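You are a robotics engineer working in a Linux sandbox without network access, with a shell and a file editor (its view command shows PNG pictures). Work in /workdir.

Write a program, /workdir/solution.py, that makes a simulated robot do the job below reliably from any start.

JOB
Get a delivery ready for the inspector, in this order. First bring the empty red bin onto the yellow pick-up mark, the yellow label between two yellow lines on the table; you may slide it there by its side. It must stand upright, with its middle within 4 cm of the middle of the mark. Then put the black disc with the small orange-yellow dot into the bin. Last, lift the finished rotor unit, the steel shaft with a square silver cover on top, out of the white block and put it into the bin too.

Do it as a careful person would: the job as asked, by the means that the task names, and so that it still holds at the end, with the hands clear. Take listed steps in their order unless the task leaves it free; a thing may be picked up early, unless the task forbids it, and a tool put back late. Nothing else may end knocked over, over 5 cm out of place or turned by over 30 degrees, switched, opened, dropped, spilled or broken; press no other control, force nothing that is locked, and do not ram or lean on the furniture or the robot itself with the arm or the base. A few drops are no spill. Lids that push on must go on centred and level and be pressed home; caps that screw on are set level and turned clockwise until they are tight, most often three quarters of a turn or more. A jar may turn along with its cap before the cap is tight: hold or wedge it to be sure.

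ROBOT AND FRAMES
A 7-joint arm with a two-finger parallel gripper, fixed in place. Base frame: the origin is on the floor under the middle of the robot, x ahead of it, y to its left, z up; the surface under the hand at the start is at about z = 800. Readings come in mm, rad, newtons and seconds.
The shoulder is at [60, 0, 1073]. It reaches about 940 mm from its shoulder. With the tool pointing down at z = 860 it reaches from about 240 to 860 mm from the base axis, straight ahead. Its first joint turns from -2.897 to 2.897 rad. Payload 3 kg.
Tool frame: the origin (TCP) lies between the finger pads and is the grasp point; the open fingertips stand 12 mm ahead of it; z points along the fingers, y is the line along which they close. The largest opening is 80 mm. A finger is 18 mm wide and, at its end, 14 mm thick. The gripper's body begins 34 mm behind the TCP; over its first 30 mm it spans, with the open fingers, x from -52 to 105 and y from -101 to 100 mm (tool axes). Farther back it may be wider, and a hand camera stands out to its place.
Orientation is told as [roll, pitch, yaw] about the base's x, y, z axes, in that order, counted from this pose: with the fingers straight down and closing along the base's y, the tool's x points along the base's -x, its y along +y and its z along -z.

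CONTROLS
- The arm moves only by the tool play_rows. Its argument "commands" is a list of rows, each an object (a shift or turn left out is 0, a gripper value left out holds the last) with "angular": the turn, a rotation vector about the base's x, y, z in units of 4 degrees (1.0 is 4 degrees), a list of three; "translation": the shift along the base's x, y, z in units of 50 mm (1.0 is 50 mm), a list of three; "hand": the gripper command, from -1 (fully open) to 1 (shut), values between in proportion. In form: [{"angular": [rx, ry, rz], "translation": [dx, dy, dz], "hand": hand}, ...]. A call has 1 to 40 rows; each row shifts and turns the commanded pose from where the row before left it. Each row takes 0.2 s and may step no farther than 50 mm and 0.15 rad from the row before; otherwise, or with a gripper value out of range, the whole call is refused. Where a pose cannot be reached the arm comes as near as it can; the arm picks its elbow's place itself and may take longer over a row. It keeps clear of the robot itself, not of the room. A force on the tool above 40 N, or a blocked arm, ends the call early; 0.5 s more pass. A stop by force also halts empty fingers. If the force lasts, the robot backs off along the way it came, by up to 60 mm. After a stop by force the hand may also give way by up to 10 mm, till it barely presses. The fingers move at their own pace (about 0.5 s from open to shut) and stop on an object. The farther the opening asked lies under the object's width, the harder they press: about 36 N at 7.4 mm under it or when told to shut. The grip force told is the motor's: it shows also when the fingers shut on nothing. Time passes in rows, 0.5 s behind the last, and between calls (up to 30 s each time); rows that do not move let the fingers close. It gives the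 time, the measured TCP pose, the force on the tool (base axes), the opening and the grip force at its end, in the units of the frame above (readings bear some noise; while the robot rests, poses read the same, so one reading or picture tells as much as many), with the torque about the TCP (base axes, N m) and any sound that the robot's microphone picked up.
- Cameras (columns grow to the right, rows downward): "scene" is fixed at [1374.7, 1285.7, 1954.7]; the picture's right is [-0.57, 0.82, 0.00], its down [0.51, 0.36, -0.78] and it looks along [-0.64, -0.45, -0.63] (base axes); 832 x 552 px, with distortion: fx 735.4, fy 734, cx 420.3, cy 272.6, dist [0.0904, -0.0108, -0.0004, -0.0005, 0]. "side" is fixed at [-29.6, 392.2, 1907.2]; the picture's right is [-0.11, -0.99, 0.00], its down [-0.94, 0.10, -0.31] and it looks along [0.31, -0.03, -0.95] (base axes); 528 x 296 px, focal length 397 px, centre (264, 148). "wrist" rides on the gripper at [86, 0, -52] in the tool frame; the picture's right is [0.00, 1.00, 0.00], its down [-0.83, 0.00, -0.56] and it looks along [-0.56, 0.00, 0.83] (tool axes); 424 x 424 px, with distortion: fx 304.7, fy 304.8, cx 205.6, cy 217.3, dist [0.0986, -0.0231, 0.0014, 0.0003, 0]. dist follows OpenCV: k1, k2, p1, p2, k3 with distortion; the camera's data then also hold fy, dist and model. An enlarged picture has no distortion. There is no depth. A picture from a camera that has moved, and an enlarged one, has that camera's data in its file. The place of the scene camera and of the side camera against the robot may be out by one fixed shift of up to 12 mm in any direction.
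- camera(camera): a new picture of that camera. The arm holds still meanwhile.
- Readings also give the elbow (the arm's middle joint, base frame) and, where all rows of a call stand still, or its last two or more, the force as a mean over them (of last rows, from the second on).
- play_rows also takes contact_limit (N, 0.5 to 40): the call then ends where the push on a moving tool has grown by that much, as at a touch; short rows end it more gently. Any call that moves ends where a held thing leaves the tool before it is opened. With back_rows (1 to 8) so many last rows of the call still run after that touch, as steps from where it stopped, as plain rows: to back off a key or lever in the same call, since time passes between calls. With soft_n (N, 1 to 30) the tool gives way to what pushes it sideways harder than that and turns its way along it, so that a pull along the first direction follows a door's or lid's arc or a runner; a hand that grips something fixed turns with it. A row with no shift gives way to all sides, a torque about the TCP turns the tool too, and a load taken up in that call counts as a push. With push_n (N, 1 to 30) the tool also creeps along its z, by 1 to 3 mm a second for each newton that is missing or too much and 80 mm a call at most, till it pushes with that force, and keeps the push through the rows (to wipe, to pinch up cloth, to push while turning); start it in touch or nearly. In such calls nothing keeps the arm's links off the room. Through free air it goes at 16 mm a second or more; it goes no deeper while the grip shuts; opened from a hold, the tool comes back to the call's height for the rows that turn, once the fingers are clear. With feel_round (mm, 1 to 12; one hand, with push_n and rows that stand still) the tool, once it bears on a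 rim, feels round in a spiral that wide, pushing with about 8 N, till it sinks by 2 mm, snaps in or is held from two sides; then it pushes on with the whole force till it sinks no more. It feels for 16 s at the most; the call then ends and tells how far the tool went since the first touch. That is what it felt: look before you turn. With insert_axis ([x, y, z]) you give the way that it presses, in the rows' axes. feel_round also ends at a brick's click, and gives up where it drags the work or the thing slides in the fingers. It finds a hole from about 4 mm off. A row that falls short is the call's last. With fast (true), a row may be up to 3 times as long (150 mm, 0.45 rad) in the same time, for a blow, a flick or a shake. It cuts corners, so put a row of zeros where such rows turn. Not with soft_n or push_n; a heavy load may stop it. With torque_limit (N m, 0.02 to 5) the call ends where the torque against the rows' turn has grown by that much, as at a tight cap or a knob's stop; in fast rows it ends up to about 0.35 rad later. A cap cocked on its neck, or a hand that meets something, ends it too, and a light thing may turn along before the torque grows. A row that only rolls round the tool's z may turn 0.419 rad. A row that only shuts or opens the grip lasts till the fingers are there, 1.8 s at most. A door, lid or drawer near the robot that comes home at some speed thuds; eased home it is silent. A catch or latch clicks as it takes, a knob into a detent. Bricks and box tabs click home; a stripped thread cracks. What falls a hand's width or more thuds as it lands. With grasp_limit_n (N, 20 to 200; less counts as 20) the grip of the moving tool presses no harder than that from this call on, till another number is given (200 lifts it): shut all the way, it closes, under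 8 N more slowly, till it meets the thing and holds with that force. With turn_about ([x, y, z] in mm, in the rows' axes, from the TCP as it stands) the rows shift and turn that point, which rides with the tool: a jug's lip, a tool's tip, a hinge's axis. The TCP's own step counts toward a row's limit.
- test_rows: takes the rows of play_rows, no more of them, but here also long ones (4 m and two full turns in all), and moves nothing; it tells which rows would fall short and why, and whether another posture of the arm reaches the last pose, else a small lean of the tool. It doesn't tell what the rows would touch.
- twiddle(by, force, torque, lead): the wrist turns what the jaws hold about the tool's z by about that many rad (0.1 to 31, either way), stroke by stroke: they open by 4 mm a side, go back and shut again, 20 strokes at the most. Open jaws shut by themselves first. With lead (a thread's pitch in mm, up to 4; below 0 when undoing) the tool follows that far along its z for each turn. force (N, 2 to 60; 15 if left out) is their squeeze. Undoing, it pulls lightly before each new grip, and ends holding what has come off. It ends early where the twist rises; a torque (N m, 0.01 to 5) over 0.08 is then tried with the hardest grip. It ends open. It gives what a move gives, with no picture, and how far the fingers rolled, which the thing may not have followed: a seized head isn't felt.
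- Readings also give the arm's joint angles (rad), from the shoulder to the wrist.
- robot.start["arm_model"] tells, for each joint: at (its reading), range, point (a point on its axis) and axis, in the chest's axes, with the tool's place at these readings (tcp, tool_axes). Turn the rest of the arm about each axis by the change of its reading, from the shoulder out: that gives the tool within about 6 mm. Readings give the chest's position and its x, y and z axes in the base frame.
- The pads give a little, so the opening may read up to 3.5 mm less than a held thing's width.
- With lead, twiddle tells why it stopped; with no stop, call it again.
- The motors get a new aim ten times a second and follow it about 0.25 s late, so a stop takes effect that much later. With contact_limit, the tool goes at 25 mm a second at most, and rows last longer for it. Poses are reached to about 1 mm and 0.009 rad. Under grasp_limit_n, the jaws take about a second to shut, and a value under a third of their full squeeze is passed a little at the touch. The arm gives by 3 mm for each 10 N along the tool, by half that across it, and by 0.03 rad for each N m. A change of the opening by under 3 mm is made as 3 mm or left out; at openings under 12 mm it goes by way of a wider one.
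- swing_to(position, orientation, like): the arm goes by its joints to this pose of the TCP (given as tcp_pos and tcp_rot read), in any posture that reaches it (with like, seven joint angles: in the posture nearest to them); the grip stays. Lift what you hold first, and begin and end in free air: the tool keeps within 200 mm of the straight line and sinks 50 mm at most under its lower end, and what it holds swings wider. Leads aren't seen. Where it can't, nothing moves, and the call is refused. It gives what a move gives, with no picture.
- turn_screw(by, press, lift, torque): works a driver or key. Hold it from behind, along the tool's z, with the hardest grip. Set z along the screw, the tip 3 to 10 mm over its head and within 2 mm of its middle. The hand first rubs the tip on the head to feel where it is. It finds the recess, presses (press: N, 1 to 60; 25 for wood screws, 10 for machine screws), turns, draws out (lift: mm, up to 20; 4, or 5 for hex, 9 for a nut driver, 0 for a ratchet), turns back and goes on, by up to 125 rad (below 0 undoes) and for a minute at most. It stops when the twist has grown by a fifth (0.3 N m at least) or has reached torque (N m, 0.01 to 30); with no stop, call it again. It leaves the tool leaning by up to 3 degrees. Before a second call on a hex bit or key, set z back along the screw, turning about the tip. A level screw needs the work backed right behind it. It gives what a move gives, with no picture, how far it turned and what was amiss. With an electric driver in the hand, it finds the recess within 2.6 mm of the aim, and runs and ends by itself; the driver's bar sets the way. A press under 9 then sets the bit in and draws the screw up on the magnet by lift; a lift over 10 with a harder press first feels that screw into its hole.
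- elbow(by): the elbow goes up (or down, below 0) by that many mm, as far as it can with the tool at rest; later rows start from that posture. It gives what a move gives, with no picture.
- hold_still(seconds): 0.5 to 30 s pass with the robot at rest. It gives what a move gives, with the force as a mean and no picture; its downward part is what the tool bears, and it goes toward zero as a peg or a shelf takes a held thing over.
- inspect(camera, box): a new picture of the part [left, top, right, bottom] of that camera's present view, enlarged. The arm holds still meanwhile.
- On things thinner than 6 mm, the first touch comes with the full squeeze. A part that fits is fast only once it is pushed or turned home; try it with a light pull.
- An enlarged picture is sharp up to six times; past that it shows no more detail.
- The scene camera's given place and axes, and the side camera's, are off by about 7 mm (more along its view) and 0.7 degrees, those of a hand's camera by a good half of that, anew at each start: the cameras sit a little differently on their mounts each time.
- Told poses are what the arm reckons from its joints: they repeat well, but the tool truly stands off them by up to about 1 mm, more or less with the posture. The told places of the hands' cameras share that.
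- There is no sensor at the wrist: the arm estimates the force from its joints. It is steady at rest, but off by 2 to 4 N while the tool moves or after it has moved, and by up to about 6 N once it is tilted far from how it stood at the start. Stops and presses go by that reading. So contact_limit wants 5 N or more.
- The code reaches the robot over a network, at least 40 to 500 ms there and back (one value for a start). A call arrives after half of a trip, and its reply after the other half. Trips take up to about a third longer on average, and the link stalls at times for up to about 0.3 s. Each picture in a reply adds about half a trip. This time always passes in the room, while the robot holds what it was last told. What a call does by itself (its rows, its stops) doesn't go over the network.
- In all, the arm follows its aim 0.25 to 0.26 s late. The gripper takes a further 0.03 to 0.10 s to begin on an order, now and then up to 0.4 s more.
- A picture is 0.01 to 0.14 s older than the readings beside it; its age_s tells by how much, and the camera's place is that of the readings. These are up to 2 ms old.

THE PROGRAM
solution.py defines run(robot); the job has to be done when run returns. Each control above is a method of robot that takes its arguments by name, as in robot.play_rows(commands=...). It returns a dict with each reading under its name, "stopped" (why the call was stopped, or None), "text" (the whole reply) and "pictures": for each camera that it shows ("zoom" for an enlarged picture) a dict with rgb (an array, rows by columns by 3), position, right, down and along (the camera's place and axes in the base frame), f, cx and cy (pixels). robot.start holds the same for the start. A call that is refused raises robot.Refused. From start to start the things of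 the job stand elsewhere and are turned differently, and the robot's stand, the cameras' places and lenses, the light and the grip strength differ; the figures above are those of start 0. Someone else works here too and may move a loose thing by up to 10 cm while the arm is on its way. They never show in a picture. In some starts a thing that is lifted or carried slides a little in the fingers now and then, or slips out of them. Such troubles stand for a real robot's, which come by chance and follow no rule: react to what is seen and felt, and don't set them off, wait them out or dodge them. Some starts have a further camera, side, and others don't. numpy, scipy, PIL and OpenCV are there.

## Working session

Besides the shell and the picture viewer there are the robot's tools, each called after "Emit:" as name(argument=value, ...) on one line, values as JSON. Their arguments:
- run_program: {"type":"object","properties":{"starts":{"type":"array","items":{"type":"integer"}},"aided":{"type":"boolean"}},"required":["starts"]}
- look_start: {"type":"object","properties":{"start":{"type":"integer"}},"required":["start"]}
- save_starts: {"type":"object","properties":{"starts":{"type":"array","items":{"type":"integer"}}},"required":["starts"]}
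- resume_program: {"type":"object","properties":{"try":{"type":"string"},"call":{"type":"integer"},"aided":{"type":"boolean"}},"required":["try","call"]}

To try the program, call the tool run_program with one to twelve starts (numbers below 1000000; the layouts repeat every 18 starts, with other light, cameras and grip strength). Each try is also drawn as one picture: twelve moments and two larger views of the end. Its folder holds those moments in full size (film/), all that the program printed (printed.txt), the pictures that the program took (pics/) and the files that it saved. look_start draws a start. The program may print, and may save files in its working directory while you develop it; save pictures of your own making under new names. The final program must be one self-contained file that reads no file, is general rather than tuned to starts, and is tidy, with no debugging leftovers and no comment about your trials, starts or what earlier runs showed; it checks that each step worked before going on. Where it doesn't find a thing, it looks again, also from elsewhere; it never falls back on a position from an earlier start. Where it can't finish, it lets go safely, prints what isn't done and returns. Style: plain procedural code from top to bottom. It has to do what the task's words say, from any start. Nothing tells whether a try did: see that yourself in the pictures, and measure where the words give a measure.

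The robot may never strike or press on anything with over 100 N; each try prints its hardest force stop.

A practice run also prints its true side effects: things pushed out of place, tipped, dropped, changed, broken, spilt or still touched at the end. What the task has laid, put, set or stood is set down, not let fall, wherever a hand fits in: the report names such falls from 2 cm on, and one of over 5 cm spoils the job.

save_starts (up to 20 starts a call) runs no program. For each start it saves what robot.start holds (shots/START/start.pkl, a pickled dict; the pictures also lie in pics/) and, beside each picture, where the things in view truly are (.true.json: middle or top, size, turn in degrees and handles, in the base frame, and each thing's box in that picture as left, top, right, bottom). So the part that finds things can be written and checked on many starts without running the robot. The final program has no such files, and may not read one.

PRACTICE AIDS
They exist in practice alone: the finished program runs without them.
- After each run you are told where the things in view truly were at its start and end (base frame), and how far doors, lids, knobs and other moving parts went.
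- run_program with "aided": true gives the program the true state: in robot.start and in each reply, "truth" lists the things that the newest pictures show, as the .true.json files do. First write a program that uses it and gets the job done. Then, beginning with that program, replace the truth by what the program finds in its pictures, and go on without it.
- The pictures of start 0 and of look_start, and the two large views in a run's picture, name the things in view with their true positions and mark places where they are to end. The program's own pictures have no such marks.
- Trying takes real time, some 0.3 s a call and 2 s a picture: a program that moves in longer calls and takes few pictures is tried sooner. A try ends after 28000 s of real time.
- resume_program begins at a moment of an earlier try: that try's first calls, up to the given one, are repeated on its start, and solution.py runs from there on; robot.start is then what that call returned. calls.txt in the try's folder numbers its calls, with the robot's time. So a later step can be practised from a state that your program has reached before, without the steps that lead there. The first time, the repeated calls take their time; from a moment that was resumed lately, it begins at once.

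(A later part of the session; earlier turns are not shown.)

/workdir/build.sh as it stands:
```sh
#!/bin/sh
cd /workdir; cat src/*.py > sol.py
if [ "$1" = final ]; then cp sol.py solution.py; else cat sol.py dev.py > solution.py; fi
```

```bash
cd /workdir && ./build.sh final && cmp solution.py final_068.py && echo restored && python -c "import ast;ast.parse(open('solution.py').read())" && grep -n '#' solution.py | cut -c1-140
```

```text
restored
20:# The robot.
30:# The things; heights count from the table.
40:# The grips.
56:# ---------------------------------------------------------------- geometry
100:# ---------------------------------------------------------------- pictures
190:# ---------------------------------------------------------------- finding the bin
261:# ---------------------------------------------------------------- finding the other things
465:# ---------------------------------------------------------------- room for the hand
541:# ---------------------------------------------------------------- moving
704:# ---------------------------------------------------------------- looking round
854:# ---------------------------------------------------------------- the bin
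954:# ---------------------------------------------------------------- the disc
1112:    move(job, here(job)[0] + UP * 2)  # A fingertip that bears on the floor would drag the bin as it opens.
1117:# ---------------------------------------------------------------- the rotor unit
1224:# ---------------------------------------------------------------- the job
```

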